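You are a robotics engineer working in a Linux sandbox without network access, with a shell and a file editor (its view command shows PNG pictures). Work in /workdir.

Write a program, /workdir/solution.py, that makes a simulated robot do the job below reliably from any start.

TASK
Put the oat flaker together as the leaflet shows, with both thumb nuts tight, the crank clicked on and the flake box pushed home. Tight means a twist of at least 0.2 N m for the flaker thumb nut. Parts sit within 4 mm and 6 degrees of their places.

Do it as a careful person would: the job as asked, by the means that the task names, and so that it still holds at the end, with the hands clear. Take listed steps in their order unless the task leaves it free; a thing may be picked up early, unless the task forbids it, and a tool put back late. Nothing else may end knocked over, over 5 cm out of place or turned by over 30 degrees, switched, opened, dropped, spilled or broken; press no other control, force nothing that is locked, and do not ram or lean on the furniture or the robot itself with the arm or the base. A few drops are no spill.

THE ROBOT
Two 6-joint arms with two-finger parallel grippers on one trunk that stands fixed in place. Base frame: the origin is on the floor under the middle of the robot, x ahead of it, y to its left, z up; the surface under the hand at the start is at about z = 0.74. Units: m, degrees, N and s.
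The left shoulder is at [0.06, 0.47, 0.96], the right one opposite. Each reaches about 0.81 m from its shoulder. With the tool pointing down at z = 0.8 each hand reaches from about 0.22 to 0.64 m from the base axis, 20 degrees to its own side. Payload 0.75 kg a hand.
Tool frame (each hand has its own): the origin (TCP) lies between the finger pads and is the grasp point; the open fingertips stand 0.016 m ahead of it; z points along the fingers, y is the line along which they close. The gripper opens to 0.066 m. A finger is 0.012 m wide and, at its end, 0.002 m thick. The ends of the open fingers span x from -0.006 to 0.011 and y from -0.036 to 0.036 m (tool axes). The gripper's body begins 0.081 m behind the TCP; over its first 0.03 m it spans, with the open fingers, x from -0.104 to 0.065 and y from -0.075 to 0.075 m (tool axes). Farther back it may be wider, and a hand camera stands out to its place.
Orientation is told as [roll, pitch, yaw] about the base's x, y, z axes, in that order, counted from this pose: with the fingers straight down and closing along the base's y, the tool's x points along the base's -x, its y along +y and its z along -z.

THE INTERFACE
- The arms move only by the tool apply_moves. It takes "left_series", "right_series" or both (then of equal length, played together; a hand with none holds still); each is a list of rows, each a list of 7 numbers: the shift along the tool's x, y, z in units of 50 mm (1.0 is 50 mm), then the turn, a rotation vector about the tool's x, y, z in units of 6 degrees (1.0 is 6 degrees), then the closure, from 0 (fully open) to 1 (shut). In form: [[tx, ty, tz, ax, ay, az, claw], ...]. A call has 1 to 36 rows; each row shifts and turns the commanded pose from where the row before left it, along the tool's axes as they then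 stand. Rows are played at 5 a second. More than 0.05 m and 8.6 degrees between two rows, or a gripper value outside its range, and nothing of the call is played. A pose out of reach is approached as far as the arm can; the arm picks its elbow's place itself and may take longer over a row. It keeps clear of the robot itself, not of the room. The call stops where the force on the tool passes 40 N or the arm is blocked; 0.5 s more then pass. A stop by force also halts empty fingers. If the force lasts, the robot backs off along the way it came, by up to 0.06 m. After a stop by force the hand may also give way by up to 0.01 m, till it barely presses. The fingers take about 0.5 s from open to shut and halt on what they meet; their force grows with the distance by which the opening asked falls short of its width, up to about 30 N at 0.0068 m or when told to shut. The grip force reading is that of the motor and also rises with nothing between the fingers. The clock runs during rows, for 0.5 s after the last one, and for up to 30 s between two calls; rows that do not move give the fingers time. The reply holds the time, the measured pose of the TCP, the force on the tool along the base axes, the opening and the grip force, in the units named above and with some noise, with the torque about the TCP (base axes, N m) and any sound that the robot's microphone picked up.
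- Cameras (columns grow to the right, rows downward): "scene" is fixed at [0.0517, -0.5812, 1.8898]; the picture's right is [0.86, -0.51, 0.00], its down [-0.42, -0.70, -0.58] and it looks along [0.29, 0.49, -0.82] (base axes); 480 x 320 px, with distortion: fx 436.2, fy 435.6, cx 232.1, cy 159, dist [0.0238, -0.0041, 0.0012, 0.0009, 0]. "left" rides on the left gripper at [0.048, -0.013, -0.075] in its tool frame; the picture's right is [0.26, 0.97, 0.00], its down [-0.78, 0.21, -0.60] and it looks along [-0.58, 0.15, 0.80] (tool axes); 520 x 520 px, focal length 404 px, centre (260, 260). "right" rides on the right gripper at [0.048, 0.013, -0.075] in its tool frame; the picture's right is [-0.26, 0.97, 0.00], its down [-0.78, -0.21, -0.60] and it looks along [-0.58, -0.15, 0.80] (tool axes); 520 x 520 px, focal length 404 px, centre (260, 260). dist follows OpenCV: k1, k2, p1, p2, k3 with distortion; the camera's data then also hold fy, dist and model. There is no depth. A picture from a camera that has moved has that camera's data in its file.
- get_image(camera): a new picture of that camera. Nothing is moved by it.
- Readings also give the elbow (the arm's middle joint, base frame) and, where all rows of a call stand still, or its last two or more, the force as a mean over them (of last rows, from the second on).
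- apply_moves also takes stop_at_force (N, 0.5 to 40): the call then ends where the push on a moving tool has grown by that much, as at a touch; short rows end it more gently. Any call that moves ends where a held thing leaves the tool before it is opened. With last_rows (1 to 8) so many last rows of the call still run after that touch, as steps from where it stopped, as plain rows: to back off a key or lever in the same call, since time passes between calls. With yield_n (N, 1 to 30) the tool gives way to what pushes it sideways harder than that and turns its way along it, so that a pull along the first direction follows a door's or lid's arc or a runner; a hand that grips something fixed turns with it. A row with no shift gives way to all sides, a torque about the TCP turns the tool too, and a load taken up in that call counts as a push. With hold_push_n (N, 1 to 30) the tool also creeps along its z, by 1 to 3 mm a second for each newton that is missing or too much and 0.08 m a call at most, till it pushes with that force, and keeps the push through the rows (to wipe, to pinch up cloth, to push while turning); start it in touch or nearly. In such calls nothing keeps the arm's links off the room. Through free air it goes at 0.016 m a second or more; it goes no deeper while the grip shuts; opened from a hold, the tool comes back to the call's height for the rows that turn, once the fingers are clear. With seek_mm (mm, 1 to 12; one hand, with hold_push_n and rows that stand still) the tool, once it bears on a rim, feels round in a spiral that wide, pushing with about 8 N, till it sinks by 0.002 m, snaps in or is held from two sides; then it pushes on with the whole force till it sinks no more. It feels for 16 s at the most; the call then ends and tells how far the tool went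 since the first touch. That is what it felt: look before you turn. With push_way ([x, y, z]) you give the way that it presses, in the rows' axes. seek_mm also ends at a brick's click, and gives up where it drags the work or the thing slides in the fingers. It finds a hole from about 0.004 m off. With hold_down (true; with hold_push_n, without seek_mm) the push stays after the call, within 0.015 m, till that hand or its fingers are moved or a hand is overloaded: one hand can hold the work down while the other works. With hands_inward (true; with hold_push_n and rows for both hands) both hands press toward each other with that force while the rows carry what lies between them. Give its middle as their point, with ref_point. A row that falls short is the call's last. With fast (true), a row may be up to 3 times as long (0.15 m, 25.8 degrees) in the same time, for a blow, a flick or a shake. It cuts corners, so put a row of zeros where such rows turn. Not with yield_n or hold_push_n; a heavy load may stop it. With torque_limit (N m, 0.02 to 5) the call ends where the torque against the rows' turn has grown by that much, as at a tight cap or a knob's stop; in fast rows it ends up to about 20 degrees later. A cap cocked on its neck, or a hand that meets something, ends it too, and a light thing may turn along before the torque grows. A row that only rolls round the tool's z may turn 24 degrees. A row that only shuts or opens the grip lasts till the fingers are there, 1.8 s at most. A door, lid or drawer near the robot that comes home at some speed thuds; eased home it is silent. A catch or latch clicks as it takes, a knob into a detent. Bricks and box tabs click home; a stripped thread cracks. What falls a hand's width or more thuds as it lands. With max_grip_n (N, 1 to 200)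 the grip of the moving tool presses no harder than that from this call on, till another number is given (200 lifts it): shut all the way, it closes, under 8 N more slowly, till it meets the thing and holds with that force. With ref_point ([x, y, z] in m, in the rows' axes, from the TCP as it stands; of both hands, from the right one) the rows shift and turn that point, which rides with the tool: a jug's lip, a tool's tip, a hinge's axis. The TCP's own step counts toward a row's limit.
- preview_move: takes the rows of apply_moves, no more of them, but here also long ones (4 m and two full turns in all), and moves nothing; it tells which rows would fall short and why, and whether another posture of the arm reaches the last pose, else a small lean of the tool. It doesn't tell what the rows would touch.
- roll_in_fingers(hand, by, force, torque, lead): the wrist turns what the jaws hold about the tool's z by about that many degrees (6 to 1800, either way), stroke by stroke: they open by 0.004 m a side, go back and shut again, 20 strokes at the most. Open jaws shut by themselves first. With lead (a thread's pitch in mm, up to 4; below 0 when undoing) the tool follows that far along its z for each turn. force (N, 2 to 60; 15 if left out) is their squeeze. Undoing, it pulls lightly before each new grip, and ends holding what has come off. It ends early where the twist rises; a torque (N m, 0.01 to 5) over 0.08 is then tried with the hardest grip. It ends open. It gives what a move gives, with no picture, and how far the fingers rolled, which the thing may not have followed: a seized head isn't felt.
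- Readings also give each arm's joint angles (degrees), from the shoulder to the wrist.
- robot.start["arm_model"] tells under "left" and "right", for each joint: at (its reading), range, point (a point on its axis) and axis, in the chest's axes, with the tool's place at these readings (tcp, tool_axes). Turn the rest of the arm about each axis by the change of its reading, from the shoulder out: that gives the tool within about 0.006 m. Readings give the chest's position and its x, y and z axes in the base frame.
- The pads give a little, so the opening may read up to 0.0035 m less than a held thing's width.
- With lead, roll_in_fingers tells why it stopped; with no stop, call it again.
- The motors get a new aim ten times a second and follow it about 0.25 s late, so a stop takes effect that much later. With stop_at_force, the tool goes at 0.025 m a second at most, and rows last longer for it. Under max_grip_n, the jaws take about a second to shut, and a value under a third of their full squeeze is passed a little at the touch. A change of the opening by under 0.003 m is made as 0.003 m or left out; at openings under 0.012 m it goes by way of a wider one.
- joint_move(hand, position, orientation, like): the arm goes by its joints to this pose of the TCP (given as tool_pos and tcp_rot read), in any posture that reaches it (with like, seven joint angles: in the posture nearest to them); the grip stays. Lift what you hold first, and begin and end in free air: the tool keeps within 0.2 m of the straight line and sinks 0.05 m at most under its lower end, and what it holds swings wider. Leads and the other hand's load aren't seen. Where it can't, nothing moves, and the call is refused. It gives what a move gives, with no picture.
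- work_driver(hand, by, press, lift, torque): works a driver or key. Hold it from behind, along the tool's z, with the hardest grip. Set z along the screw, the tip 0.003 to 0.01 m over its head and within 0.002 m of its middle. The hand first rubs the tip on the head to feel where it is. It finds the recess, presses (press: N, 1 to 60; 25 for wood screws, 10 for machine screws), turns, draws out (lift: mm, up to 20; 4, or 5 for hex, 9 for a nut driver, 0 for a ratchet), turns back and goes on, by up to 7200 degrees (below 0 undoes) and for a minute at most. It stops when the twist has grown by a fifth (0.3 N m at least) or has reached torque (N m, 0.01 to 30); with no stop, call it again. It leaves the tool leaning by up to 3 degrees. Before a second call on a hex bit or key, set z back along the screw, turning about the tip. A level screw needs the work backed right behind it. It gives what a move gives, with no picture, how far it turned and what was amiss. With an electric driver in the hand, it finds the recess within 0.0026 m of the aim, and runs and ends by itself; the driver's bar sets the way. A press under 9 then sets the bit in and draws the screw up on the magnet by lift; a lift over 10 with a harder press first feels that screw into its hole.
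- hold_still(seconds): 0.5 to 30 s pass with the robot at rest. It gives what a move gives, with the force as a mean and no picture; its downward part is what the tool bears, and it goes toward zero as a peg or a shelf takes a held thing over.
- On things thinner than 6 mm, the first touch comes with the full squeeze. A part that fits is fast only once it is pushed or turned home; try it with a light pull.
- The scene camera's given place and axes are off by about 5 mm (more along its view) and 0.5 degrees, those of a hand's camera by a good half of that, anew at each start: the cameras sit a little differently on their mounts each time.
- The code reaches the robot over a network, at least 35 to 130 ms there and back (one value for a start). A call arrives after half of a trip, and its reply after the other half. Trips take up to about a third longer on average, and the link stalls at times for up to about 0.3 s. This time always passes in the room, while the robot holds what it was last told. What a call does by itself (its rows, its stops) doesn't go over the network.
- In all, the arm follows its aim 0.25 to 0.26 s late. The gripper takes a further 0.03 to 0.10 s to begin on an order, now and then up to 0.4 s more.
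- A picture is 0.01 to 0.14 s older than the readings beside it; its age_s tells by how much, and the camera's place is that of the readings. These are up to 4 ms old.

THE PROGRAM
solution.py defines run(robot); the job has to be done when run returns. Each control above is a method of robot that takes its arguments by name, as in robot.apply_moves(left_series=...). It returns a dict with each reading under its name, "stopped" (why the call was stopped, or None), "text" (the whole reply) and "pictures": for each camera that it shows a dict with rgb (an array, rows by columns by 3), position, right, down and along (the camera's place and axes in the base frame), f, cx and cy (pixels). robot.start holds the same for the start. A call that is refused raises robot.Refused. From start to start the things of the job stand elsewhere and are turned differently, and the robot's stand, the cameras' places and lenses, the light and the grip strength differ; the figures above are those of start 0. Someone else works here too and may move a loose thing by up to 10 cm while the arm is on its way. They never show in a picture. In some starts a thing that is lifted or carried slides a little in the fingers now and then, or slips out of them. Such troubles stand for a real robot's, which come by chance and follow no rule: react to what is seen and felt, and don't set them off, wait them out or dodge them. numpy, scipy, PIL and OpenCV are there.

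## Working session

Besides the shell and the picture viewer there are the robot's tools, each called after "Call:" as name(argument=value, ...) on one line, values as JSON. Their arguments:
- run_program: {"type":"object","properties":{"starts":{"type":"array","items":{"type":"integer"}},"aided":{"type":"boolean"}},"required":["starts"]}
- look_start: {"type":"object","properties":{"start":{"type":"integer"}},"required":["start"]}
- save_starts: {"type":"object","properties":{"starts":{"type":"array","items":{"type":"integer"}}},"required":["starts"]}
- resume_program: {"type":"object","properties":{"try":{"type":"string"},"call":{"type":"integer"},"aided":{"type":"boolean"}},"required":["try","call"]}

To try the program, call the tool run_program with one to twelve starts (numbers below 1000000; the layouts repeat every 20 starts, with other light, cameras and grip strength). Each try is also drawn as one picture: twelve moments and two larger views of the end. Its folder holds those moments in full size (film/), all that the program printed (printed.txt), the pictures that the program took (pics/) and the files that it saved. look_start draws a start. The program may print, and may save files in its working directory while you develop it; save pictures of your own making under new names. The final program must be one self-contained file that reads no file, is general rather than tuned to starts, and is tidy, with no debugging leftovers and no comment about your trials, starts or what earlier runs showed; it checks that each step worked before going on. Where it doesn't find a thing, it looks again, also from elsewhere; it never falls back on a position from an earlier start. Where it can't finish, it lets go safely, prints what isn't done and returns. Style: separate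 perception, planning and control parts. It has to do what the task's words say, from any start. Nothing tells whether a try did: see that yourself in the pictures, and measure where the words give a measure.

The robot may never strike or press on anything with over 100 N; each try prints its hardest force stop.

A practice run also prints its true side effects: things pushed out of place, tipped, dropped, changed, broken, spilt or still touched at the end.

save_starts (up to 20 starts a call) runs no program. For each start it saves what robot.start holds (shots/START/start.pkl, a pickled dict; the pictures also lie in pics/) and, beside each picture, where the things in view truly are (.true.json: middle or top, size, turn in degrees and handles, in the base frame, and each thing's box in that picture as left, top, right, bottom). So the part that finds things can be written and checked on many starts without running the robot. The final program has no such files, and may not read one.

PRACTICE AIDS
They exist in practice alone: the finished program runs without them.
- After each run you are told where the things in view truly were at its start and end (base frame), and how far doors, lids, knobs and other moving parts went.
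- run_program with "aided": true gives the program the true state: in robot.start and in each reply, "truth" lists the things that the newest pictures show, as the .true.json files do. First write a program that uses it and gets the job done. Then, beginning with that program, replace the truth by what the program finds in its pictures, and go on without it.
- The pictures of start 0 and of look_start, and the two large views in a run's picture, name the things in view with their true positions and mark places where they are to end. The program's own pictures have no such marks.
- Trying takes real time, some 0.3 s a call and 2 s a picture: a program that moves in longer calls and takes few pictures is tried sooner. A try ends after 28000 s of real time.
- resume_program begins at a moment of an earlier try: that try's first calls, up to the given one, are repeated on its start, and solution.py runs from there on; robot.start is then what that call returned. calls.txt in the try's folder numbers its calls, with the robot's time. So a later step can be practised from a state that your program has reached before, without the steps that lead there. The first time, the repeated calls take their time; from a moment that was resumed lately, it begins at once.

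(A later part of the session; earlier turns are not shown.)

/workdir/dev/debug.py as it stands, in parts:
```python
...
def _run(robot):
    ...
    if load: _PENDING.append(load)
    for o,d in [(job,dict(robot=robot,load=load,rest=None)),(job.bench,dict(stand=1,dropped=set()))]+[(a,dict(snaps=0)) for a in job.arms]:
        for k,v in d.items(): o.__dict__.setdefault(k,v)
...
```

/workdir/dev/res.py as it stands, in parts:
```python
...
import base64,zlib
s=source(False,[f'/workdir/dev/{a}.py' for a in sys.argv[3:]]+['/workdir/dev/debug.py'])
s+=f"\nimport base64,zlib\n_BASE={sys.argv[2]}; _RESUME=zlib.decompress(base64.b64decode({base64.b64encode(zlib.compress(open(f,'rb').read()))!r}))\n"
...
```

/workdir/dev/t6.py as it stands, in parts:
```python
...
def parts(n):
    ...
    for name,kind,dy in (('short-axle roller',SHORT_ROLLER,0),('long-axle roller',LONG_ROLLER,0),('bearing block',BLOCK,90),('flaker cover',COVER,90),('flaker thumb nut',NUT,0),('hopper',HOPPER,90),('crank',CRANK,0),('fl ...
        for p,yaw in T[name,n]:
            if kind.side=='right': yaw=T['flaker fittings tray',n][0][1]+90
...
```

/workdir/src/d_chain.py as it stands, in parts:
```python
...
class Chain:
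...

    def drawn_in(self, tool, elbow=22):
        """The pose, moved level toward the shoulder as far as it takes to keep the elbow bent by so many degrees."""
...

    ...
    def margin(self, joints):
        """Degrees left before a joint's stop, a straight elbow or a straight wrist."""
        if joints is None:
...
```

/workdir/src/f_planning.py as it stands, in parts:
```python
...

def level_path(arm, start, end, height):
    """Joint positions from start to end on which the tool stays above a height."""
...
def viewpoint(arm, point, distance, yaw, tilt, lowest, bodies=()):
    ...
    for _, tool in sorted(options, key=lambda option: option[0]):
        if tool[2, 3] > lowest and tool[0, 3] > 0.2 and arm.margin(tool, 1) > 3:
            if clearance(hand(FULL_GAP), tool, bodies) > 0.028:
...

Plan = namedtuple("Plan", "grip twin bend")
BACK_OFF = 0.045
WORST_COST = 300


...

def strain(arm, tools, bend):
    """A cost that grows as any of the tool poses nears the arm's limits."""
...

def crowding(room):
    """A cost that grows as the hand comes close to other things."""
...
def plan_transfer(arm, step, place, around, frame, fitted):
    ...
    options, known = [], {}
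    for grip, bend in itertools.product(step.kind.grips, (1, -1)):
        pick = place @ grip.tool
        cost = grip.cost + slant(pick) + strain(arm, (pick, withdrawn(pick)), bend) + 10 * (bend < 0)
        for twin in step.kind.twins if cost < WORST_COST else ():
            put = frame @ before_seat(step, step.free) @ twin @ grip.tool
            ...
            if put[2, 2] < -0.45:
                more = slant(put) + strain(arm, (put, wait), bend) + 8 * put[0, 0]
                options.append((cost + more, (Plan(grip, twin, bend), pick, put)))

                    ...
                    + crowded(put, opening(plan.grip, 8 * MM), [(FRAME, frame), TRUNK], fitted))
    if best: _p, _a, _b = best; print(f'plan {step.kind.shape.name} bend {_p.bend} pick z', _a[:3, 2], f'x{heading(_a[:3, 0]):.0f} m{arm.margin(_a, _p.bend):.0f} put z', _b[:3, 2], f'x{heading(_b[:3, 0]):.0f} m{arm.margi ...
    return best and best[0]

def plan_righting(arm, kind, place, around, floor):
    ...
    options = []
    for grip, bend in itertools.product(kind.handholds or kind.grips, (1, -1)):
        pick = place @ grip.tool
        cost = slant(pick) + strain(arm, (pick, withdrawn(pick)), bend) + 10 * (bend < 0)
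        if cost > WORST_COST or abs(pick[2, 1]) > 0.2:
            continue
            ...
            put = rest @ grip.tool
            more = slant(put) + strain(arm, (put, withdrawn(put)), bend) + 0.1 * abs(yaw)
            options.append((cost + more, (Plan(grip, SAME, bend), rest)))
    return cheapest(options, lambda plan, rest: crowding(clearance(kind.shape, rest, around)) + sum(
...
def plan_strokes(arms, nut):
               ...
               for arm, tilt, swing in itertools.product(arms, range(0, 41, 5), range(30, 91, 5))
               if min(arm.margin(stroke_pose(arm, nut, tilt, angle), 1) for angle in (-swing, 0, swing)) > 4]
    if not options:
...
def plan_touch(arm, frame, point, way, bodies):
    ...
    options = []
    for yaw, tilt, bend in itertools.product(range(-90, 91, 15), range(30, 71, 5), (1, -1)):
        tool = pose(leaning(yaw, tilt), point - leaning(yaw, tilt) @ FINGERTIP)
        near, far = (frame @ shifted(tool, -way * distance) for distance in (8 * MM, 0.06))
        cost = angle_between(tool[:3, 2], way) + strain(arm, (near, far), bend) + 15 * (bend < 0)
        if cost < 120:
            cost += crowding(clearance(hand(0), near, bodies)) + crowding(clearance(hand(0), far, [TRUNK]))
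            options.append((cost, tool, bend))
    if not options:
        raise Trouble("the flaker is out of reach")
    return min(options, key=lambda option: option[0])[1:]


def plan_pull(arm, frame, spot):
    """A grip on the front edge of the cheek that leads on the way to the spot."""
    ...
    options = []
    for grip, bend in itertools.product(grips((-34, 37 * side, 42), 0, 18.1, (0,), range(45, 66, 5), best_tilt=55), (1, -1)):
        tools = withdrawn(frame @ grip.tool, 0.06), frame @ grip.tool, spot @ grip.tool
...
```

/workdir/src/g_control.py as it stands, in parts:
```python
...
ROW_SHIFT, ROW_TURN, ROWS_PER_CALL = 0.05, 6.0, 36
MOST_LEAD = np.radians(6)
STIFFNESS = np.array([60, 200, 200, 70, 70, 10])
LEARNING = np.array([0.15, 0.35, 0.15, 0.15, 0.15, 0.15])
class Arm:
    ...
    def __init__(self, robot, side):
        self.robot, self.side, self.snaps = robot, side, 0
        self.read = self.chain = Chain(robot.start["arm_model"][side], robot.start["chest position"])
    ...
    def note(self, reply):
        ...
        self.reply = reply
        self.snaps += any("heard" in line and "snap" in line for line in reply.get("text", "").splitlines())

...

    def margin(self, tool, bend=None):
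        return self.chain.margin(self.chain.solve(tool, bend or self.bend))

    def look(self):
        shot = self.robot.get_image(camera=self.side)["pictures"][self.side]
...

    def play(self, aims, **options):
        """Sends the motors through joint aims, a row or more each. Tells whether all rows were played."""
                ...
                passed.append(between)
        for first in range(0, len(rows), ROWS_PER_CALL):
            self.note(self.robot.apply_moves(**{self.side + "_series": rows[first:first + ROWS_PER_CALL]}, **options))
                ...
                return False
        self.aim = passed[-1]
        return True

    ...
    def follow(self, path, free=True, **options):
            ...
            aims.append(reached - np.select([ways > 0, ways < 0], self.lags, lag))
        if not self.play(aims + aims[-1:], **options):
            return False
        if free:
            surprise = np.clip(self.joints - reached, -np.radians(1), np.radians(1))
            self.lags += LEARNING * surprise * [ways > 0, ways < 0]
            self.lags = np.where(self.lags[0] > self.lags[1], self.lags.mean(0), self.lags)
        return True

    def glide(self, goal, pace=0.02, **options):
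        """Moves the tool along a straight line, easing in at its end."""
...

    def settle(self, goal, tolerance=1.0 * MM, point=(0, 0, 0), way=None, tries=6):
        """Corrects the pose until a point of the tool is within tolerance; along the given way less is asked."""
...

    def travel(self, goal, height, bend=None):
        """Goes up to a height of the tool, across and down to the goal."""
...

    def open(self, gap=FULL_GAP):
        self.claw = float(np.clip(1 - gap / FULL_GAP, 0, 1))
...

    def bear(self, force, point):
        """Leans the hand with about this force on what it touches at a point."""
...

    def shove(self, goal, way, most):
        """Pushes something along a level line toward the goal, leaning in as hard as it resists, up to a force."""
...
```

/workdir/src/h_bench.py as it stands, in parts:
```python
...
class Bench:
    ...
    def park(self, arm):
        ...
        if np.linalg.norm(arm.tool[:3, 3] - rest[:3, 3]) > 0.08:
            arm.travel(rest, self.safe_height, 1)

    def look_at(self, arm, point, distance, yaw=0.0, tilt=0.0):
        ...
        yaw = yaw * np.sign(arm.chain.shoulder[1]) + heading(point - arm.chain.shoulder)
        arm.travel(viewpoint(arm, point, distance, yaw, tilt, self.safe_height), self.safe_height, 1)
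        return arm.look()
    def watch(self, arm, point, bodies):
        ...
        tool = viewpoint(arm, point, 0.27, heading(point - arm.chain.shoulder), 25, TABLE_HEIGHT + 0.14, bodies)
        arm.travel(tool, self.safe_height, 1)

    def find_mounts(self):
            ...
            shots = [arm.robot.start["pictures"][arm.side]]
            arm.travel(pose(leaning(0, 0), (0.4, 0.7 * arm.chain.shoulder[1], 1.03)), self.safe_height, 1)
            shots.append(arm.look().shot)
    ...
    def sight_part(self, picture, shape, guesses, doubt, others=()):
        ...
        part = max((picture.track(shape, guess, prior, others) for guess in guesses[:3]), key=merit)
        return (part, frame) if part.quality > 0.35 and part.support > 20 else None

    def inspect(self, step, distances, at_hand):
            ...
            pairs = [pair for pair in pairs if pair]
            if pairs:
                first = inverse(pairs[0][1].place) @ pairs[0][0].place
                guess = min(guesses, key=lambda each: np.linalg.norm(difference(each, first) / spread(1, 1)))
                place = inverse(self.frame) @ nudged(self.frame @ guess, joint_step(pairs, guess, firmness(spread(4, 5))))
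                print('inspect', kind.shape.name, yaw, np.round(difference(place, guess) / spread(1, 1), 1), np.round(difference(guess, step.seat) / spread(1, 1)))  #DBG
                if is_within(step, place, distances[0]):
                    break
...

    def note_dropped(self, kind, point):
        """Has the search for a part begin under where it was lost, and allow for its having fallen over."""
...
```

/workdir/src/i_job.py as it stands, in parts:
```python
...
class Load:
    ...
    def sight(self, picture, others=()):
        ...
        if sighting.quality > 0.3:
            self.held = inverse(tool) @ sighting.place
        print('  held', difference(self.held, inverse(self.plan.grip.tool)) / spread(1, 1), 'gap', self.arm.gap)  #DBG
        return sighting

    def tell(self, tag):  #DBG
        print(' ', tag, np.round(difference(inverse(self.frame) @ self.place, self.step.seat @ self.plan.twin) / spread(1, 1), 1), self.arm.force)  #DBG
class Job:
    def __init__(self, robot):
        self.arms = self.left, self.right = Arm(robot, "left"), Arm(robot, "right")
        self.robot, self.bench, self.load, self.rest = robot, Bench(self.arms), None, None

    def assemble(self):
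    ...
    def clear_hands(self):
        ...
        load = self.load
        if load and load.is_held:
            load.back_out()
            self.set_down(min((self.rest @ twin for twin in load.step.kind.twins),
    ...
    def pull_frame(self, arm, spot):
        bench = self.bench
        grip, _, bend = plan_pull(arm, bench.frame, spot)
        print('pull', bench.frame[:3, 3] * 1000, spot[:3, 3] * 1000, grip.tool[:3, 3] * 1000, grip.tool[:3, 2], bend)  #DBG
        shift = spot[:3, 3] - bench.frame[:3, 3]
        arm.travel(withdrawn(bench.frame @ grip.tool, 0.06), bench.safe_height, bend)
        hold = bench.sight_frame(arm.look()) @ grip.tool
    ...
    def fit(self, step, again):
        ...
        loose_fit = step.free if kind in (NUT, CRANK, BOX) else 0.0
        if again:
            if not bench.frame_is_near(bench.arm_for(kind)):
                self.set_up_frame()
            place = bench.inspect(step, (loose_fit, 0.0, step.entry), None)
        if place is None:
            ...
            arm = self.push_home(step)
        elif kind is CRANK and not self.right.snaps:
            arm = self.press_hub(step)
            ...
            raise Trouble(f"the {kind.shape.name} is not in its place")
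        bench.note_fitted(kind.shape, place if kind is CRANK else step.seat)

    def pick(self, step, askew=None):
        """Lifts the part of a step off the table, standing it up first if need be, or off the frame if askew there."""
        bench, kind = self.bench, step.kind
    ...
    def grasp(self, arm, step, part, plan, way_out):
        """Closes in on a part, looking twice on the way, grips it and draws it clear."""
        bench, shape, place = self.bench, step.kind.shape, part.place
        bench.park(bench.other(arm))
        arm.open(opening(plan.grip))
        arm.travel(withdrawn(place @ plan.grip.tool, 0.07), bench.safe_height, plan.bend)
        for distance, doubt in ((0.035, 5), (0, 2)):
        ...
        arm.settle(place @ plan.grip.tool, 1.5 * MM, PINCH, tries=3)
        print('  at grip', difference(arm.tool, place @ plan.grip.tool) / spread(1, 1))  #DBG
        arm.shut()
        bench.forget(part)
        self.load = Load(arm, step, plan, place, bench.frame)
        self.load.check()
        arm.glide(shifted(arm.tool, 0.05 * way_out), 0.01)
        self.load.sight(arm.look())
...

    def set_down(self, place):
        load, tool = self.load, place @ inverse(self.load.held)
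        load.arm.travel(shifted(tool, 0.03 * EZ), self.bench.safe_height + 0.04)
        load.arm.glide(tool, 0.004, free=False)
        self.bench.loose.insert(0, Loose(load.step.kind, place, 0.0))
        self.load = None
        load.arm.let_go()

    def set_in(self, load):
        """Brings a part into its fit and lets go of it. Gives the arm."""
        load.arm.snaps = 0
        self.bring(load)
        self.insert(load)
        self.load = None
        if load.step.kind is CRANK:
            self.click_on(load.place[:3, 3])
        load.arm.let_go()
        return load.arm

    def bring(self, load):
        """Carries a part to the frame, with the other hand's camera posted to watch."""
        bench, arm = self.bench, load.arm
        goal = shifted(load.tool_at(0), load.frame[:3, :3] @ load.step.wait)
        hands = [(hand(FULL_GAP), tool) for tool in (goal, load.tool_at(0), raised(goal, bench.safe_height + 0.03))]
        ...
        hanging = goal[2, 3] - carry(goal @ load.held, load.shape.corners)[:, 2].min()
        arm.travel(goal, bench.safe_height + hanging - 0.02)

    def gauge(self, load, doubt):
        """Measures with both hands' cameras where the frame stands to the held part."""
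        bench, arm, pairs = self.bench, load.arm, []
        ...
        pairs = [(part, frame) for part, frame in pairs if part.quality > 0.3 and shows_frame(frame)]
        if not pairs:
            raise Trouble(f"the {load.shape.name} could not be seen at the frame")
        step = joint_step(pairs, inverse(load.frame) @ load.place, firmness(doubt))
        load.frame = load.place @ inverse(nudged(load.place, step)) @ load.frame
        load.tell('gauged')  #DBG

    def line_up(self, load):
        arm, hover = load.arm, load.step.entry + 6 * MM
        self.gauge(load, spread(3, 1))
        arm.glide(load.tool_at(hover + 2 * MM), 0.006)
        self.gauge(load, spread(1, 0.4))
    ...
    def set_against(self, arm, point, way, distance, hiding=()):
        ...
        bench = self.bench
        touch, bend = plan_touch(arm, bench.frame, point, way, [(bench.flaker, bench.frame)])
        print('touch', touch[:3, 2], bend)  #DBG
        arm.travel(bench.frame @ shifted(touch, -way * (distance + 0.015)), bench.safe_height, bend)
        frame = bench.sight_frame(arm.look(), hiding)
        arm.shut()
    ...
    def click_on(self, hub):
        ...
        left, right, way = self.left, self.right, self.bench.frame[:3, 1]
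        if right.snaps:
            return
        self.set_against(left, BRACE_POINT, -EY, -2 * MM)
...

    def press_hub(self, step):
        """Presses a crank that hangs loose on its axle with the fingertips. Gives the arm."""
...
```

View /workdir/tmp/a.jpg

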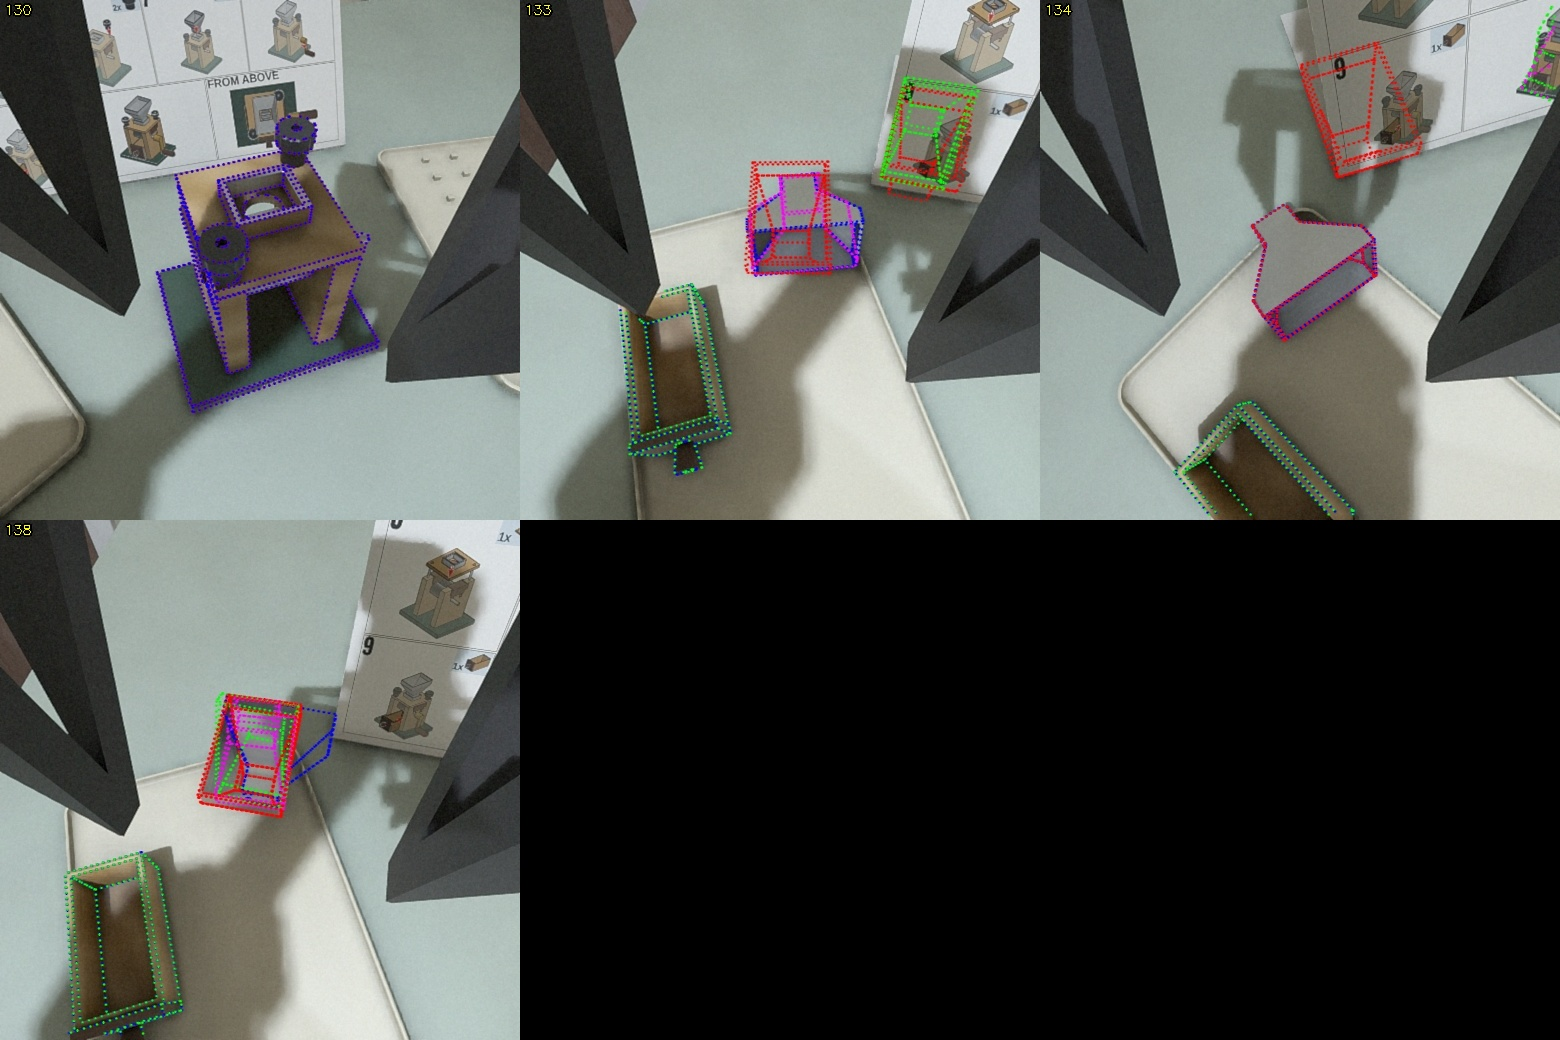

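```bash
cd /workdir/dev
grep -h " held\|Mishap" ../runs/030_start22/trace.txt | tr -s ' ' | cut -c1-70 | awk 'NR%1==0' | python -c "
import sys,re
for l in sys.stdin:
    m=re.search(r'held \[(.*)\]',l)
    if not m or max(abs(float(x)) for x in m[1].split())>2.5: print(l.strip())"; cat > t9.py <<'E'
from lib import *
L=pickle.load(open('/workdir/runs/030_start24/log.pkl','rb'))
for i in range(1276,1284):
    n,kw,r=L['calls'][i]
    if n!='get_image': print(i+1,n,len(kw.get('left_series',[])),r['left_joint angles'],r['left_tool_pos'])
E
python t9.py; grep -h "plan " ../runs/030_*/trace.txt | grep -c "bend -1"; grep -h ">>" ../runs/030_*/trace.txt | grep -v "torque grew\|heard" | sed 's/^\[[0-9]*\] *>> //; s/[0-9.]\+/N/g' | cut -c1-150 | sort | uniq -c | sort -rn | head -14
```

```text
[103] held [-0.74 0.16 0.67 0.77 4.09 0.53] gap 0.0294
[106] held [-0.71 0.17 0.56 0.86 4.01 0.54] gap 0.0294
[116] held [-0.47 0.22 0.17 0.89 4.37 0.66] gap 0.0294
[261] >> apply_moves heard: thud / stopped in row 8 (left hand): the h
[261] Mishap: a part slipped out of the left hand.
[327] held [-3.58 -0.08 1.56 0.16 0.37 0.02] gap 0.0252
[333] held [-3.71 -0.09 2.02 -0.01 0.92 0.21] gap 0.0252
[336] held [-3.64 -0.09 1.99 0.01 0.95 0.29] gap 0.0252
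[344] held [-3. -0.09 1.8 0.05 2.82 0.3 ] gap 0.0248
[486] held [-0.49 0.03 1.4 0.39 4.19 0.63] gap 0.0248
[666] >> apply_moves stopped in row 4 (right hand): the held thing lef
[666] Mishap: a part slipped out of the right hand.
[756] >> apply_moves stopped in row 9 (left hand): the held thing left
[756] Mishap: a part slipped out of the left hand.
[785] >> apply_moves stopped in row 8 (left hand): the held thing left
[785] Mishap: a part slipped out of the left hand.
1277 apply_moves 1 [21.0, 3.6, 0.0, 94.0, 6.1, 92.5, 23.5] [0.3706, 0.3282, 1.0203]
1278 joint_move 0 [9.9, -19.3, 0.0, 130.5, -173.6, -19.9, 173.2] [0.4403, 0.3956, 1.0231]
1279 apply_moves 20 [10.1, -5.9, 0.0, 141.7, -136.7, -0.3, 136.2] [0.4307, 0.4031, 0.9059]
1281 apply_moves 23 [11.0, 18.0, 0.0, 139.1, -176.3, 21.3, 176.3] [0.4585, 0.3969, 0.8072]
1283 apply_moves 1 [11.0, 18.0, 0.0, 139.1, -176.3, 21.3, 176.3] [0.4589, 0.3968, 0.8073]
1284 apply_moves 0 [11.0, 18.0, 0.0, 139.1, -176.3, 21.3, 176.3] [0.459, 0.3969, 0.8076]
2
      3 apply_moves the right tool went since the first touch: [-N, -N, -N] / stopped in row N (right hand): it sank and bears again, or is held from two side
      2 apply_moves the left tool went since the first touch: [N, N, -N] / stopped in row N (left hand): it sank and bears again, or is held from two sides; t
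      2 apply_moves stopped in row N (right hand): the held thing left the tool; the commanded pose is now the measured one
      2 apply_moves stopped in row N (right hand): the arm was blocked; the commanded pose is now the measured one
      2 apply_moves stopped in row N (left hand): the held thing left the tool; the commanded pose is now the measured one
      2 apply_moves left hand out of reach, approached as far as the arm can: row N (row N: the arm can't take that pose from this posture; short by N m and N
      1 apply_moves the right tool went since the first touch: [-N, N, -N] / stopped in row N (right hand): it sank and bears again, or is held from two sides
      1 apply_moves stopped in row N (right hand): the force on the tool passed its limit at N N (the readings are from after the stop); the commanded pose is
      1 apply_moves right hand out of reach, approached as far as the arm can: row N, N, N, N (row N: joint N at its end (N is at the shoulder); short by N m 
      1 apply_moves right hand out of reach, approached as far as the arm can: row N (row N: joint N at its end (N is at the shoulder); short by N m and N deg
```

```bash
cd /workdir/dev && grep -h "^\[[0-9]*\] \(pull\|touch\)" ../runs/0[23]*/trace.txt | awk '{print $2,$NF}' | sort | uniq -c; cat > t12.py <<'E'
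from t6 import *
import lib,builtins
rec=[]
lib.print=lambda *a: rec.append(a)
_strain=lib.strain
for only in (0,1):
  if only: lib.strain=lambda arm,tools,bend: _strain(arm,tools,bend) if bend>0 else np.inf
  for i in (9,):
    row=[]
    for n,fr in [(n,(.425,.02,0)) for n in range(20)]+[(4,(x,y,a)) for x,y,a in ((.39,0,0),(.40,-.02,13),(.40,0.05,-10),(.425,.08,0),(.425,.12,0),(.425,0.05,-12),(.425,0.05,12))]:
        A=dict(zip(('left','right'),arms(n))); P=parts(n); frame=flat_pose(fr[0],fr[1],.74,fr[2]); st=LEAFLET[i]; rec.clear()
        p=plan_transfer(A[st.kind.side],st,P[i].place,[(FRAME,frame)]+[(p.kind.shape,p.place) for p in P[i+1:]],frame,[(s.kind.shape,frame@s.seat@(pose(about(EY,-90)) if s.kind is CRANK else SAME)) for s in LEAFLET[:i]])
        row.append(f"{rec[0][1]}{'*' if p and p.bend<0 else ''}")
    print(only,st.kind.shape.name,' '.join(row))
E
time python t12.py
```

```text
     22 pull 1
     38 touch 1Traceback (most recent call last):
  File "/workdir/dev/t12.py", line 12, in <module>
    p=plan_transfer(A[st.kind.side],st,P[i].place,[(FRAME,frame)]+[(p.kind.shape,p.place) for p in P[i+1:]],frame,[(s.kind.shape,frame@s.seat@(pose(about(EY,-90)) if s.kind is CRANK else SAME)) for s in LEAFLET[:i]])
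                                       ~^^^
IndexError: list index out of range

real	0m0.786s
user	0m0.651s
sys	0m0.119s
```

```bash
cd /workdir/dev && sed -i 's/for p,yaw in T\[name,n\]:/for p,yaw in T.get((name,n),[]):/' t6.py && cat > t12.py <<'E'
from t6 import *
import lib
rec=[]
lib.print=lambda *a: rec.append(a)
def lev(arm,tool):
    q=arm.chain.solve(tool); lk=arm.chain.links(q); return np.mean([np.linalg.norm((l[:3,3]-arm.chain.shoulder)[:2]) for l in (lk[2],lk[4],lk[6])])
def go(i,cases):
    row=[]
    for n,fr in cases:
        A=dict(zip(('left','right'),arms(n))); P=parts(n); frame=flat_pose(fr[0],fr[1],.74,fr[2]); st=LEAFLET[i]; rec.clear()
        me=[p for p in P if p.kind is st.kind]
        if not me: row.append('-'); continue
        later={s.kind.shape for s in LEAFLET[i+1:]}
        p=plan_transfer(A[st.kind.side],st,me[0].place,[(FRAME,frame)]+[(p.kind.shape,p.place) for p in P if p is not me[0] and p.kind.shape in later],frame,[(s.kind.shape,frame@s.seat@(pose(about(EY,-90)) if s.kind is CRANK else SAME)) for s in LEAFLET[:i]])
        row.append(f"{rec[0][1]}{'*' if p and getattr(p,'bend',1)<0 else ''}"+(f'/{lev(A["right"],me[0].place@p.grip.tool)*1000:.0f}/{lev(A["right"],frame@st.seat@p.twin@p.grip.tool)*1000:.0f}' if i<2 and p else ''))
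    print(st.kind.shape.name,' '.join(row),flush=True)
ALL=[(n,(.425,.02,0)) for n in range(20)]
ODD=[(4,(x,y,a)) for x,y,a in ((.39,0,0),(.40,-.02,13),(.40,0.05,-10),(.425,.08,0),(.425,.12,0),(.425,0.05,-12),(.425,0.05,12))]
if __name__=='__main__': exec(sys.argv[1])
E
time python t12.py "
go(9,ALL+ODD)
_s=lib.strain; lib.strain=lambda arm,tools,bend: _s(arm,tools,bend) if bend>0 else np.inf
go(9,ALL+ODD); go(0,ALL)"
```

```text
Traceback (most recent call last):
  File "/workdir/dev/t12.py", line 19, in <module>
    if __name__=='__main__': exec(sys.argv[1])
                             ~~~~^^^^^^^^^^^^^
  File "<string>", line 2, in <module>
  File "/workdir/dev/t12.py", line 10, in go
    A=dict(zip(('left','right'),arms(n))); P=parts(n); frame=flat_pose(fr[0],fr[1],.74,fr[2]); st=LEAFLET[i]; rec.clear()
                                             ~~~~~^^^
  File "/workdir/dev/t6.py", line 16, in parts
    if kind.side=='right': yaw=T['flaker fittings tray',n][0][1]+90
                               ~^^^^^^^^^^^^^^^^^^^^^^^^^^
KeyError: ('flaker fittings tray', 11)

real	0m0.891s
user	0m0.742s
sys	0m0.140s
```

```bash
cd /workdir/dev && sed -i "s/yaw=T\['flaker fittings tray',n\]\[0\]\[1\]+90/yaw=T.get(('flaker fittings tray',n),[(0,-90)])[0][1]+90/" t6.py && time python t12.py "
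go(9,ALL+ODD)
_s=lib.strain; lib.strain=lambda arm,tools,bend: _s(arm,tools,bend) if bend>0 else np.inf
go(9,ALL+ODD); go(0,ALL)"
```

```text
flake box 23 23 35 23 55* 26 23 23 23 23 55 25 23 23 23 33* 23 49 23 23 55* 56* 56* 55* 55* 56* 56*
flake box 23 23 35 23 300 26 23 23 23 23 55 25 23 23 23 300 23 49 23 23 300 300 300 300 300 300 300
short roller 21/479/484 21/441/484 22/478/484 21/453/484 33/503/484 22/474/484 21/452/484 21/452/484 21/471/484 22/482/484 38/507/484 27/498/484 21/475/484 21/464/484 21/466/484 22/487/484 21/413/484 24/495/484 21/444/484 21/435/484
real	0m8.783s
user	0m8.203s
sys	0m0.552s
```

```bash
cd /workdir && cp -r src tmp/src_030
python - <<'E'
from dev.ed import edit
edit('d_chain.py',
'''    def drawn_in(self''','''    def beside(self, joints, near):
        """The joints with the wrist unwound toward some others, as far as its stops allow."""
        step = joints - near
        step[3], spin = (np.array([step[3], step[3] + step[5]]) + np.pi) % (2 * np.pi) - np.pi
        step[5] = spin - step[3]
        return np.clip(near + step, self.low + np.radians(1), self.high - np.radians(1))

    def leverage(self, joints):
        """How far out from the shoulder the weight of the arm and its load hangs."""
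        return np.mean([np.linalg.norm(link[:2, 3] - self.shoulder[:2]) for link in self.links(joints)[2::2]])

    def drawn_in(self''',
('''        """Degrees left before''',''),'''        """Degrees left before a joint's stop, a straight elbow or wrist, or a wrist that is bent up and far aside."""
        if joints is None:
            return -np.inf
        _, _, elbow, roll, pitch, _ = np.degrees(joints)
        room = np.degrees(np.minimum(joints - self.low, self.high - joints)).min()
        return min(room, (elbow - 20) / 2, abs(pitch) - 10, 70 - abs(roll) if pitch < 0 else room)
''')
edit('g_control.py',
('''    def margin(self, tool, bend=None):''','''    def look(self)'''),'''    def margin(self, tools, bend=1):
        return min(self.chain.margin(self.chain.solve(tool, bend)) for tool in tools)

    def bend_for(self, tools):
        """Whether the wrist takes some neighbouring poses better bent down (1) or up (-1)."""
        down = self.margin(tools, 1)
        return -1 if down < 5 and self.margin(tools, -1) > down else 1

''',
('''    def play(self''','''        for first in range'''),'''    def fits_a_row(self, start, end):
        """Whether a step of the aim is short enough. A loaded arm that is stretched far out can only rise slowly."""
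        step, angles = difference(self.read.tool(end), self.read.tool(start)), np.degrees(end - start)
        rise = max(0.25, 60 * (MOST_LEVERAGE - self.chain.leverage(start))) if self.claw == 1 else np.inf
        return (np.linalg.norm(step[:3]) < 0.047 and np.linalg.norm(step[3:]) < np.radians(8.3)
                and np.abs(angles).max() < 15 and -angles[1] < rise)

    def play(self, aims, **options):
        """Sends the motors through joint aims, a row or more each. Tells whether all rows were played."""
        rows, passed, ahead = [], self.aim, list(aims)
        while ahead:
            if self.fits_a_row(passed, ahead[0]):
                row = inverse(self.read.tool(passed)) @ self.read.tool(ahead[0])
                rows.append(np.r_[row[:3, 3] / ROW_SHIFT, np.degrees(turn_vector(row)) / ROW_TURN, self.claw].tolist())
                passed = ahead.pop(0)
            else:
                ahead.insert(0, (passed + ahead[0]) / 2)
''',
'        self.aim = passed[-1]\n','        self.aim = passed\n',
'''        if not self.play(aims + aims[-1:], **options):
            return False
        if free:
''','''        if not self.play(aims + aims[-1:], **options):
            if free and np.linalg.norm(self.tool[:3, 3] - self.chain.tool(reached)[:3, 3]) > 0.02:
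                raise Trouble(f"the {self.side} arm was held up on its way")
            return False
        if free and np.linalg.norm(self.force) < 12:
''',
('''    def glide(self''','''    def settle('''),'''    def line_to(self, end, pace, **options):
        """Moves the tool along a straight line to given joints, easing in at the end."""
        step = difference(self.chain.tool(end), self.tool)
        count = 1 + int(max(np.linalg.norm(step[:3]) / pace, np.linalg.norm(step[3:]) / np.radians(6)))
        shares = np.r_[np.arange(1, count), count - 0.4, count - 0.1, count] / count
        return self.follow(straight_path(self.chain, self.joints, end, shares), **options)

    def glide(self, goal, pace, bend=None, **options):
        return self.line_to(self.chain.beside(self.joints_for(self.chain.drawn_in(goal, 8), bend), self.joints), pace,
                            **options)

''',
('''    def travel(self''','''    def open(self'''),'''    def approach(self, goal):
        """Covers the last few centimetres along the fingers in stages, centring anew at each."""
        for distance in (0.027, 0.018, 0.009, 0.0):
            stage = withdrawn(goal, distance)
            self.glide(stage, 0.003)
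            self.settle(stage, 1.5 * MM, PINCH, goal[:3, 2] if distance else None, tries=2 if distance else 3)
            if np.linalg.norm(stage[:3, 3] - self.tool[:3, 3]) > 6.5 * MM:
                raise Trouble(f"something is in the {self.side} hand's way")

    def travel(self, goal, height, *onward):
        """Goes up to a height of the tool, across and down to the goal, in a posture that suits the onward poses too."""
        end = self.joints_for(self.chain.drawn_in(goal, 8), self.bend_for([goal, *onward]))
        up, above = (self.chain.drawn_in(raised(tool, height)) for tool in (self.tool, goal))
        if not self.aim_known:
            self.jump(self.joints - self.lags.mean(0))
        if self.tool[2, 3] < height - 0.01:
            self.glide(up, 0.03, self.bend_for([up]))
        top = self.chain.beside(self.joints_for(above, self.bend_for([above])), end)
        self.follow(level_path(self, self.joints, top, height))
        if np.linalg.norm(goal[:3, 3] - self.tool[:3, 3]) > 0.008:
            self.line_to(end, 0.03)

''',
('''    def bear(self''','''    def shove'''),'''    def bear(self, joints, force, point):
        """Leans the hand, from given joints, with about this force on what it touches at a point."""
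        lead = np.clip(self.give(force, point), -MOST_LEAD, MOST_LEAD)
        self.play([joints + lead - np.where(lead > 0, self.lags[0], self.lags[1])] * 2)

''',
'MOST_LEAD = np.radians(6)\n','MOST_LEAD = np.radians(6)\n')
edit('f_planning.py',
'''def level_path(''','''def straight_path(chain, start, end, shares):
    """Joint positions at some shares of the way from start to end on which the TCP goes straight."""
    path, (first, last) = [], (chain.tool(joints)[:3, 3] for joints in (start, end))
    for share in shares:
        joints = start + share * (end - start)
        for _ in range(2):
            point = chain.tool(joints)[:3, 3]
            miss = first + share * (last - first) - point
            joints[:3] += np.linalg.lstsq(chain.jacobian(joints, point)[:3, :3], miss, rcond=0.02)[0]
        path.append(joints)
    return path


def level_path(''',
'arm.margin(tool, 1) > 3','arm.margin([tool]) > 3',
'''Plan = namedtuple("Plan", "grip twin bend")
BACK_OFF = 0.045
WORST_COST = 300
''','''Plan = namedtuple("Plan", "grip twin")
BACK_OFF = 0.045
WORST_COST = 300
MOST_LEVERAGE = 0.505  # Beyond this the shoulder's motor cannot raise a steel roller.
''',
('''def strain(''','''def crowding('''),'''def strain(arm, *tools):
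    """A cost that grows as any of some neighbouring tool poses nears the arm's limits."""
    bend = arm.bend_for(tools)
    margin = arm.margin(tools, bend)
    return max(0.0, 10 - margin) ** 2 / 2 + 10 * (bend < 0) if margin > -2 else np.inf


def burden(arm, kind, tool):
    """A cost that grows as the arm has to stretch out to lift a heavy part."""
    joints = arm.chain.solve(tool)
    if joints is None or kind not in (SHORT_ROLLER, LONG_ROLLER):
        return 0.0
    return 4 * max(0.0, 22 - (MOST_LEVERAGE - arm.chain.leverage(joints)) / MM)


''',
'''    for grip, bend in itertools.product(step.kind.grips, (1, -1)):
        pick = place @ grip.tool
        cost = grip.cost + slant(pick) + strain(arm, (pick, withdrawn(pick)), bend) + 10 * (bend < 0)
''','''    for grip in step.kind.grips:
        pick = place @ grip.tool
        cost = grip.cost + slant(pick) + strain(arm, pick, withdrawn(pick)) + burden(arm, step.kind, pick)
''',
'''strain(arm, (put, wait), bend) + 8 * put[0, 0]
                options.append((cost + more, (Plan(grip, twin, bend), pick, put)))''','''strain(arm, put, wait) + 8 * put[0, 0]
                options.append((cost + more, (Plan(grip, twin), pick, put)))''',
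('''    if best: _p''','''    return best and'''),'''    if best: _p, _a, _b = best; print(f'plan {step.kind.shape.name} pick z', _a[:3, 2], f'x{heading(_a[:3, 0]):.0f} m{arm.margin([_a]):.0f} put z', _b[:3, 2], f'x{heading(_b[:3, 0]):.0f} m{arm.margin([_b]):.0f} room', [round(1000 * float(clearance(hand(opening(_p.grip, 8 * MM)), _b, _o)), 1) for _o in ([(FRAME, frame)], fitted)], arm.bend_for([_a]), arm.bend_for([_b]))  #DBG
''',
'''    for grip, bend in itertools.product(kind.handholds or kind.grips, (1, -1)):
        pick = place @ grip.tool
        cost = slant(pick) + strain(arm, (pick, withdrawn(pick)), bend) + 10 * (bend < 0)
''','''    for grip in kind.handholds or kind.grips:
        pick = place @ grip.tool
        cost = slant(pick) + strain(arm, pick, withdrawn(pick)) + burden(arm, kind, pick)
''',
'''strain(arm, (put, withdrawn(put)), bend) + 0.1 * abs(yaw)
            options.append((cost + more, (Plan(grip, SAME, bend), rest)))''','''strain(arm, put, withdrawn(put)) + 0.1 * abs(yaw)
            options.append((cost + more, (Plan(grip, SAME), rest)))''',
'min(arm.margin(stroke_pose(arm, nut, tilt, angle), 1) for angle in (-swing, 0, swing)) > 4','arm.margin([stroke_pose(arm, nut, tilt, angle) for angle in (-swing, 0, swing)]) > 4',
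'''    for yaw, tilt, bend in itertools.product(range(-90, 91, 15), range(30, 71, 5), (1, -1)):''','''    for yaw, tilt in itertools.product(range(-90, 91, 15), range(30, 71, 5)):''',
'strain(arm, (near, far), bend) + 15 * (bend < 0)','strain(arm, near, far)',
'''            options.append((cost, tool, bend))''','''            options.append((cost, tool))''',
'''    return min(options, key=lambda option: option[0])[1:]


def plan_pull''','''    return min(options, key=lambda option: option[0])[1]


def plan_pull''',
('''    for grip, bend in itertools.product(grips((-34''',''),'''    for grip in grips((-34, 37 * side, 42), 0, 18.1, (0,), range(45, 66, 5), best_tilt=55):
        tools = withdrawn(frame @ grip.tool, 0.06), frame @ grip.tool, spot @ grip.tool
        room = clearance(hand(opening(grip)), grip.tool, [(FRAME, SAME)])
        options.append((grip.cost + strain(arm, *tools) + crowding(room), grip))
    cost, grip = min(options, key=lambda option: option[0])
    if cost == np.inf:
        raise Trouble("the frame is out of reach")
    return grip
''')
edit('h_bench.py',
'arm.travel(rest, self.safe_height, 1)','arm.travel(rest, self.safe_height)',
'self.safe_height), self.safe_height, 1)','self.safe_height), self.safe_height)',
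'arm.travel(tool, self.safe_height, 1)','arm.travel(tool, self.safe_height)',
'1.03)), self.safe_height, 1)','1.03)), self.safe_height)',
'''        return (part, frame) if part.quality > 0.35 and part.support > 20 else None
''','''        if part.quality > 0.35 and part.support > 20 and picture.colour_lead(shape, part.place, others) > -0.05:
            return part, frame
        return None
''')
E
cd dev; sed -i "s/p and getattr(p,'bend',1)<0/p and min(rec[1][-2:])<0/" t12.py; time python t12.py "
go(9,ALL+ODD); go(0,ALL+ODD); go(1,ALL+ODD)"
```

```text
flake box 23 23 35 23 55* 26 23 23 23 23 55* 25 23 23 23 33* 23 49 23 23 55* 56* 56* 55* 55* 56* 56*
short roller 21/479/484 21/441/484 22/478/484 21/453/484 90/491/484 22/474/484 21/452/484 21/452/484 21/471/484 22/482/484 104/491/479 55/482/484 21/475/484 21/464/484 21/466/484 22/474/484 21/413/484 53/480/484 21/444/484 21/435/484 78/494/465 73/494/460 94/486/488 167/486/517 300 106/486/497 103/488/499
long roller 36/446/466 36/400/466 36/452/466 36/404/466 39/466/466 36/437/466 36/415/466 36/418/466 36/421/466 36/458/466 39/478/466 36/469/466 36/438/466 36/412/466 36/426/466 44/470/466 36/376/466 36/469/466 36/400/466 36/388/466 39/466/438 41/466/409 47/478/488 50/478/504 68/469/519 54/478/500 41/466/472
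real	0m27.028s
user	0m26.151s
sys	0m0.759s
```

```bash
cd /workdir; python - <<'E'
from dev.ed import edit
edit('i_job.py',
'''            self.held = inverse(tool) @ sighting.place
        print('  held', difference(self.held, inverse(self.plan.grip.tool)) / spread(1, 1), 'gap', self.arm.gap)  #DBG
''','''            self.held = inverse(tool) @ sighting.place
        print('  held', difference(self.held, inverse(self.plan.grip.tool)) / spread(1, 1), 'gap', self.arm.gap)  #DBG
        if np.linalg.norm(turn_vector(self.held @ self.plan.grip.tool)) > np.radians(14):
            raise Trouble(f"the {self.shape.name} has turned in the fingers")
''',
'''        self.robot, self.bench, self.load, self.rest = robot, Bench(self.arms), None, None
''','''        self.robot, self.bench = robot, Bench(self.arms)
        self.load, self.rest, self.part_at_frame = None, None, False

    @property
    def clicked(self):
        return any(arm.heard_snap for arm in self.arms)
''',
'''        if load and load.is_held:
''','''        if load and load.step.kind is CRANK and self.clicked:
            load = None
        if load and load.is_held:
''',
'''        grip, _, bend = plan_pull(arm, bench.frame, spot)
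        print('pull', bench.frame[:3, 3] * 1000, spot[:3, 3] * 1000, grip.tool[:3, 3] * 1000, grip.tool[:3, 2], bend)  #DBG
''','''        grip = plan_pull(arm, bench.frame, spot)
        print('pull', bench.frame[:3, 3] * 1000, spot[:3, 3] * 1000, grip.tool[:3, 3] * 1000, grip.tool[:3, 2])  #DBG
''',
'0.06), bench.safe_height, bend)','0.06), bench.safe_height, spot @ grip.tool)',
'''        if again:
            if not bench.frame_is_near(bench.arm_for(kind)):
                self.set_up_frame()
            place = bench.inspect''','''        if again and not bench.frame_is_near(bench.arm_for(kind)):
            self.set_up_frame()
        if self.part_at_frame:
            place = bench.inspect''',
'''        elif kind is CRANK and not self.right.snaps:''','''        elif kind is CRANK and not self.clicked:''',
'''step.seat)

    def pick(''','''step.seat)
        self.part_at_frame = False

    def pick(''',
('''        arm.travel(withdrawn(place @ plan.grip.tool, 0.07)''','''        print('  at grip' '''.rstrip()),'''        arm.travel(withdrawn(place @ plan.grip.tool, 0.07), bench.safe_height, place @ plan.grip.tool)
        place = bench.follow_part(arm.look(), part, place, 5)
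        arm.glide(withdrawn(place @ plan.grip.tool, 0.035), 0.008)
        place = bench.follow_part(arm.look(), part, place, 2)
        arm.approach(place @ plan.grip.tool)
''',
'''        bench, shape, place = self.bench, step.kind.shape, part.place
''','''        bench, place = self.bench, part.place
''',
'''        self.load = Load(arm, step, plan, place, bench.frame)
''','''        self.load = Load(arm, step, plan, place, bench.frame)
        self.left.heard_snap = self.right.heard_snap = False
''',
('''    def set_down(self''','''    def bring('''),'''    def set_down(self, place):
        """Lowers the held part until its lowest point is where it would rest in this place, and lets go."""
        load, tool = self.load, place @ self.load.plan.grip.tool
        wanted, lowest = (carry(where, load.shape.corners)[:, 2].min() for where in (place, tool @ load.held))
        tool = shifted(tool, (wanted - lowest) * EZ)
        load.arm.travel(shifted(tool, 0.03 * EZ), self.bench.safe_height + 0.04, tool)
        load.arm.glide(tool, 0.004, free=False)
        self.bench.loose.insert(0, Loose(load.step.kind, place, 0.0))
        self.load, self.part_at_frame = None, False
        load.arm.let_go()

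    def set_in(self, load):
        """Brings a part into its fit and lets go of it. Gives the arm."""
        self.part_at_frame = True
        self.bring(load)
        self.insert(load)
        if load.step.kind is CRANK:
            self.click_on(load.place[:3, 3])
        self.load = None
        load.arm.let_go()
        return load.arm

''',
'''        arm.travel(goal, bench.safe_height + hanging - 0.02)
''','''        arm.travel(goal, bench.safe_height + hanging - 0.02, load.tool_at(load.step.free))
''',
'''        """Measures with both hands' cameras where the frame stands to the held part."""''','''        """Measures with both hands' cameras where the frame stands to the held part. Tells whether it could."""''',
'''        if not pairs:
            raise Trouble(f"the {load.shape.name} could not be seen at the frame")
        step = joint_step(pairs, inverse(load.frame) @ load.place, firmness(doubt))
        load.frame = load.place @ inverse(nudged(load.place, step)) @ load.frame
        load.tell('gauged')  #DBG
''','''        if pairs:
            step = joint_step(pairs, inverse(load.frame) @ load.place, firmness(doubt))
            load.frame = load.place @ inverse(nudged(load.place, step)) @ load.frame
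        load.tell('gauged' if pairs else 'UNSEEN')  #DBG
        return bool(pairs)
''',
'''        self.gauge(load, spread(3, 1))
''','''        if not self.gauge(load, spread(3, 1)):
            raise Trouble(f"the {load.shape.name} could not be seen at the frame")
''',
'''        touch, bend = plan_touch(arm, bench.frame, point, way, [(bench.flaker, bench.frame)])
        print('touch', touch[:3, 2], bend)  #DBG
        arm.travel(bench.frame @ shifted(touch, -way * (distance + 0.015)), bench.safe_height, bend)
''','''        touch = plan_touch(arm, bench.frame, point, way, [(bench.flaker, bench.frame)])
        print('touch', touch[:3, 2])  #DBG
        arm.travel(bench.frame @ shifted(touch, -way * (distance + 0.015)), bench.safe_height, bench.frame @ touch)
''',
('''        if right.snaps:
            return''','''    def press_hub'''),'''        if self.clicked:
            return
        self.set_against(left, BRACE_POINT, -EY, -2 * MM)
        bracing, pressing, start = left.joints, right.joints, right.tool[:3, 3]
        for force in np.arange(4, 27, 2):
            left.bear(bracing, -max(3, force - 4) * way, carry(left.tool, FINGERTIP))
            right.bear(pressing, force * way, hub)
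            print('  press', force, left.force, right.force, (right.tool[:3, 3] - start) * 1000)  #DBG
            if self.clicked or np.linalg.norm(right.tool[:3, 3] - start) > 0.015:
                break
        for share in (0.5, 0):
            right.bear(pressing, share * force * way, hub)
            left.bear(bracing, -share * force * way, carry(left.tool, FINGERTIP))
        right.relax()
        left.let_go()

''',
'''        if not self.right.snaps:''','''        if not self.clicked:''',
'''0.03), bench.safe_height, 1)''','''0.03), bench.safe_height)''',
('''            if bears and height < 1.5 * MM''','''            arm.open(NUT_OPENING)
            if bears:'''),'''            if not bears or height > 4 * MM:
                bears = not arm.follow([arm.joints_for(tool) for tool in poses[1:]], free=False, torque_limit=0.2)
            elif self.tighten(arm, nut):
                arm.open(NUT_OPENING)
                arm.relax()
                arm.glide(withdrawn(arm.tool, 0.05), 0.01)
                arm.open()
                return arm
            else:
                bears = False
''')
edit('g_control.py',
'self.robot, self.side, self.snaps = robot, side, 0','self.robot, self.side, self.heard_snap = robot, side, False',
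'self.snaps += any(','self.heard_snap |= any(')
edit('h_bench.py',
'''    def note_dropped(''','''    def follow_part(self, picture, part, place, doubt):
        """Where a picture shows a loose part that was within some millimetres and degrees of a place."""
        prior = firmness(spread((doubt, doubt, 2), (0.5, 0.5, doubt)))
        sighting = picture.track(part.kind.shape, place, prior, self.around(part))
        if sighting.quality < 0.35:
            raise Trouble(f"the {part.kind.shape.name} is no longer where it was")
        return sighting.place

    def note_dropped(''')
edit('dev/debug.py',"[(a,dict(snaps=0)) for a in job.arms]","[(a,dict(heard_snap=False)) for a in job.arms]","load=load,rest=None)","load=load,rest=None,part_at_frame=False)")
E
grep -n "snaps\|bend" src/h_bench.py src/i_job.py; grep -h heard runs/030_*/trace.txt | sed 's/^\[[0-9]*\]//' | cut -c1-50 | sort | uniq -c
cd dev; cat > t13.py <<'E'
from lib import *
import re
data=[]
for run in ('030_start20','030_start27','030_start31','030_start33','030_start34'):
    L=load(run); tr=open(f'/workdir/runs/{run}/trace.txt').read()
    cs=[int(m) for m in re.findall(r'\[(\d+)\] +nut \d+ .*\n(?:.*>>.*\n)*.*twist 2.5',tr)]+[int(m)-1 for m in re.findall(r'\[(\d+)\] inspect thumb nut None',tr)]
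    for k,c in enumerate(cs):
        p=[p for p in L['pics'] if p['call']==c][0]; fr,nut=p['fits'][0],p['fits'][1]
        data.append((k,picture(p),fr['result'][0],nut['result'][0],[(Shape(r),T) for r,T in nut['others']]))
for r,h,hole in ((12.9,26,3.1),(13.2,26,3.1),(13.5,26,3.1),(13.2,26,3.3)):
    sh=Shape([(STEEL, lathe(2, (0, 0), [(0, 9), (15, 9)])), (STEEL, lathe(2, (0, 0), [(15, r), (h, r)])),(HOLE, lathe(2, (0, 0), [(25, hole), (h+.02, hole)], 16))])
    o=np.array([(k,*(inverse(F)@(s:=pic.track(sh,N,firmness(spread(4,1)),oth)).place)[:3,3]*1000,s.quality) for k,pic,F,N,oth in data])
    print(r,h,hole,*[np.mean(o[o[:,0]==k,1:],0).round(2) for k in range(4)])
E
python t13.py
```

```text
src/i_job.py:306:        """Presses on the crank with the right hand until it snaps, while the left one holds the frame against it."""
     12    >> apply_moves heard: snap
      1    >> apply_moves heard: thud / stopped in row 8 (
12.9 26 3.1 [-39.71  35.92 134.19   0.53] [ 39.39 -38.89 133.28   0.63] [-24.19  21.08 135.56   0.61] [ 23.33 -24.19 134.1    0.63]
13.2 26 3.1 [-39.35  36.33 132.79   0.54] [ 39.29 -38.51 132.91   0.66] [-23.68  21.54 133.44   0.6 ] [ 23.51 -23.5  132.86   0.62]
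13.5 26 3.1 [-38.9   36.81 131.27   0.51] [ 39.14 -37.99 132.45   0.65] [-23.12  21.96 131.38   0.59] [ 23.6  -22.73 131.64   0.63]
13.2 26 3.3 [-39.35  36.34 132.76   0.54] [ 39.28 -38.48 132.88   0.66] [-23.68  21.53 133.53   0.6 ] [ 23.49 -23.48 132.83   0.62]
```

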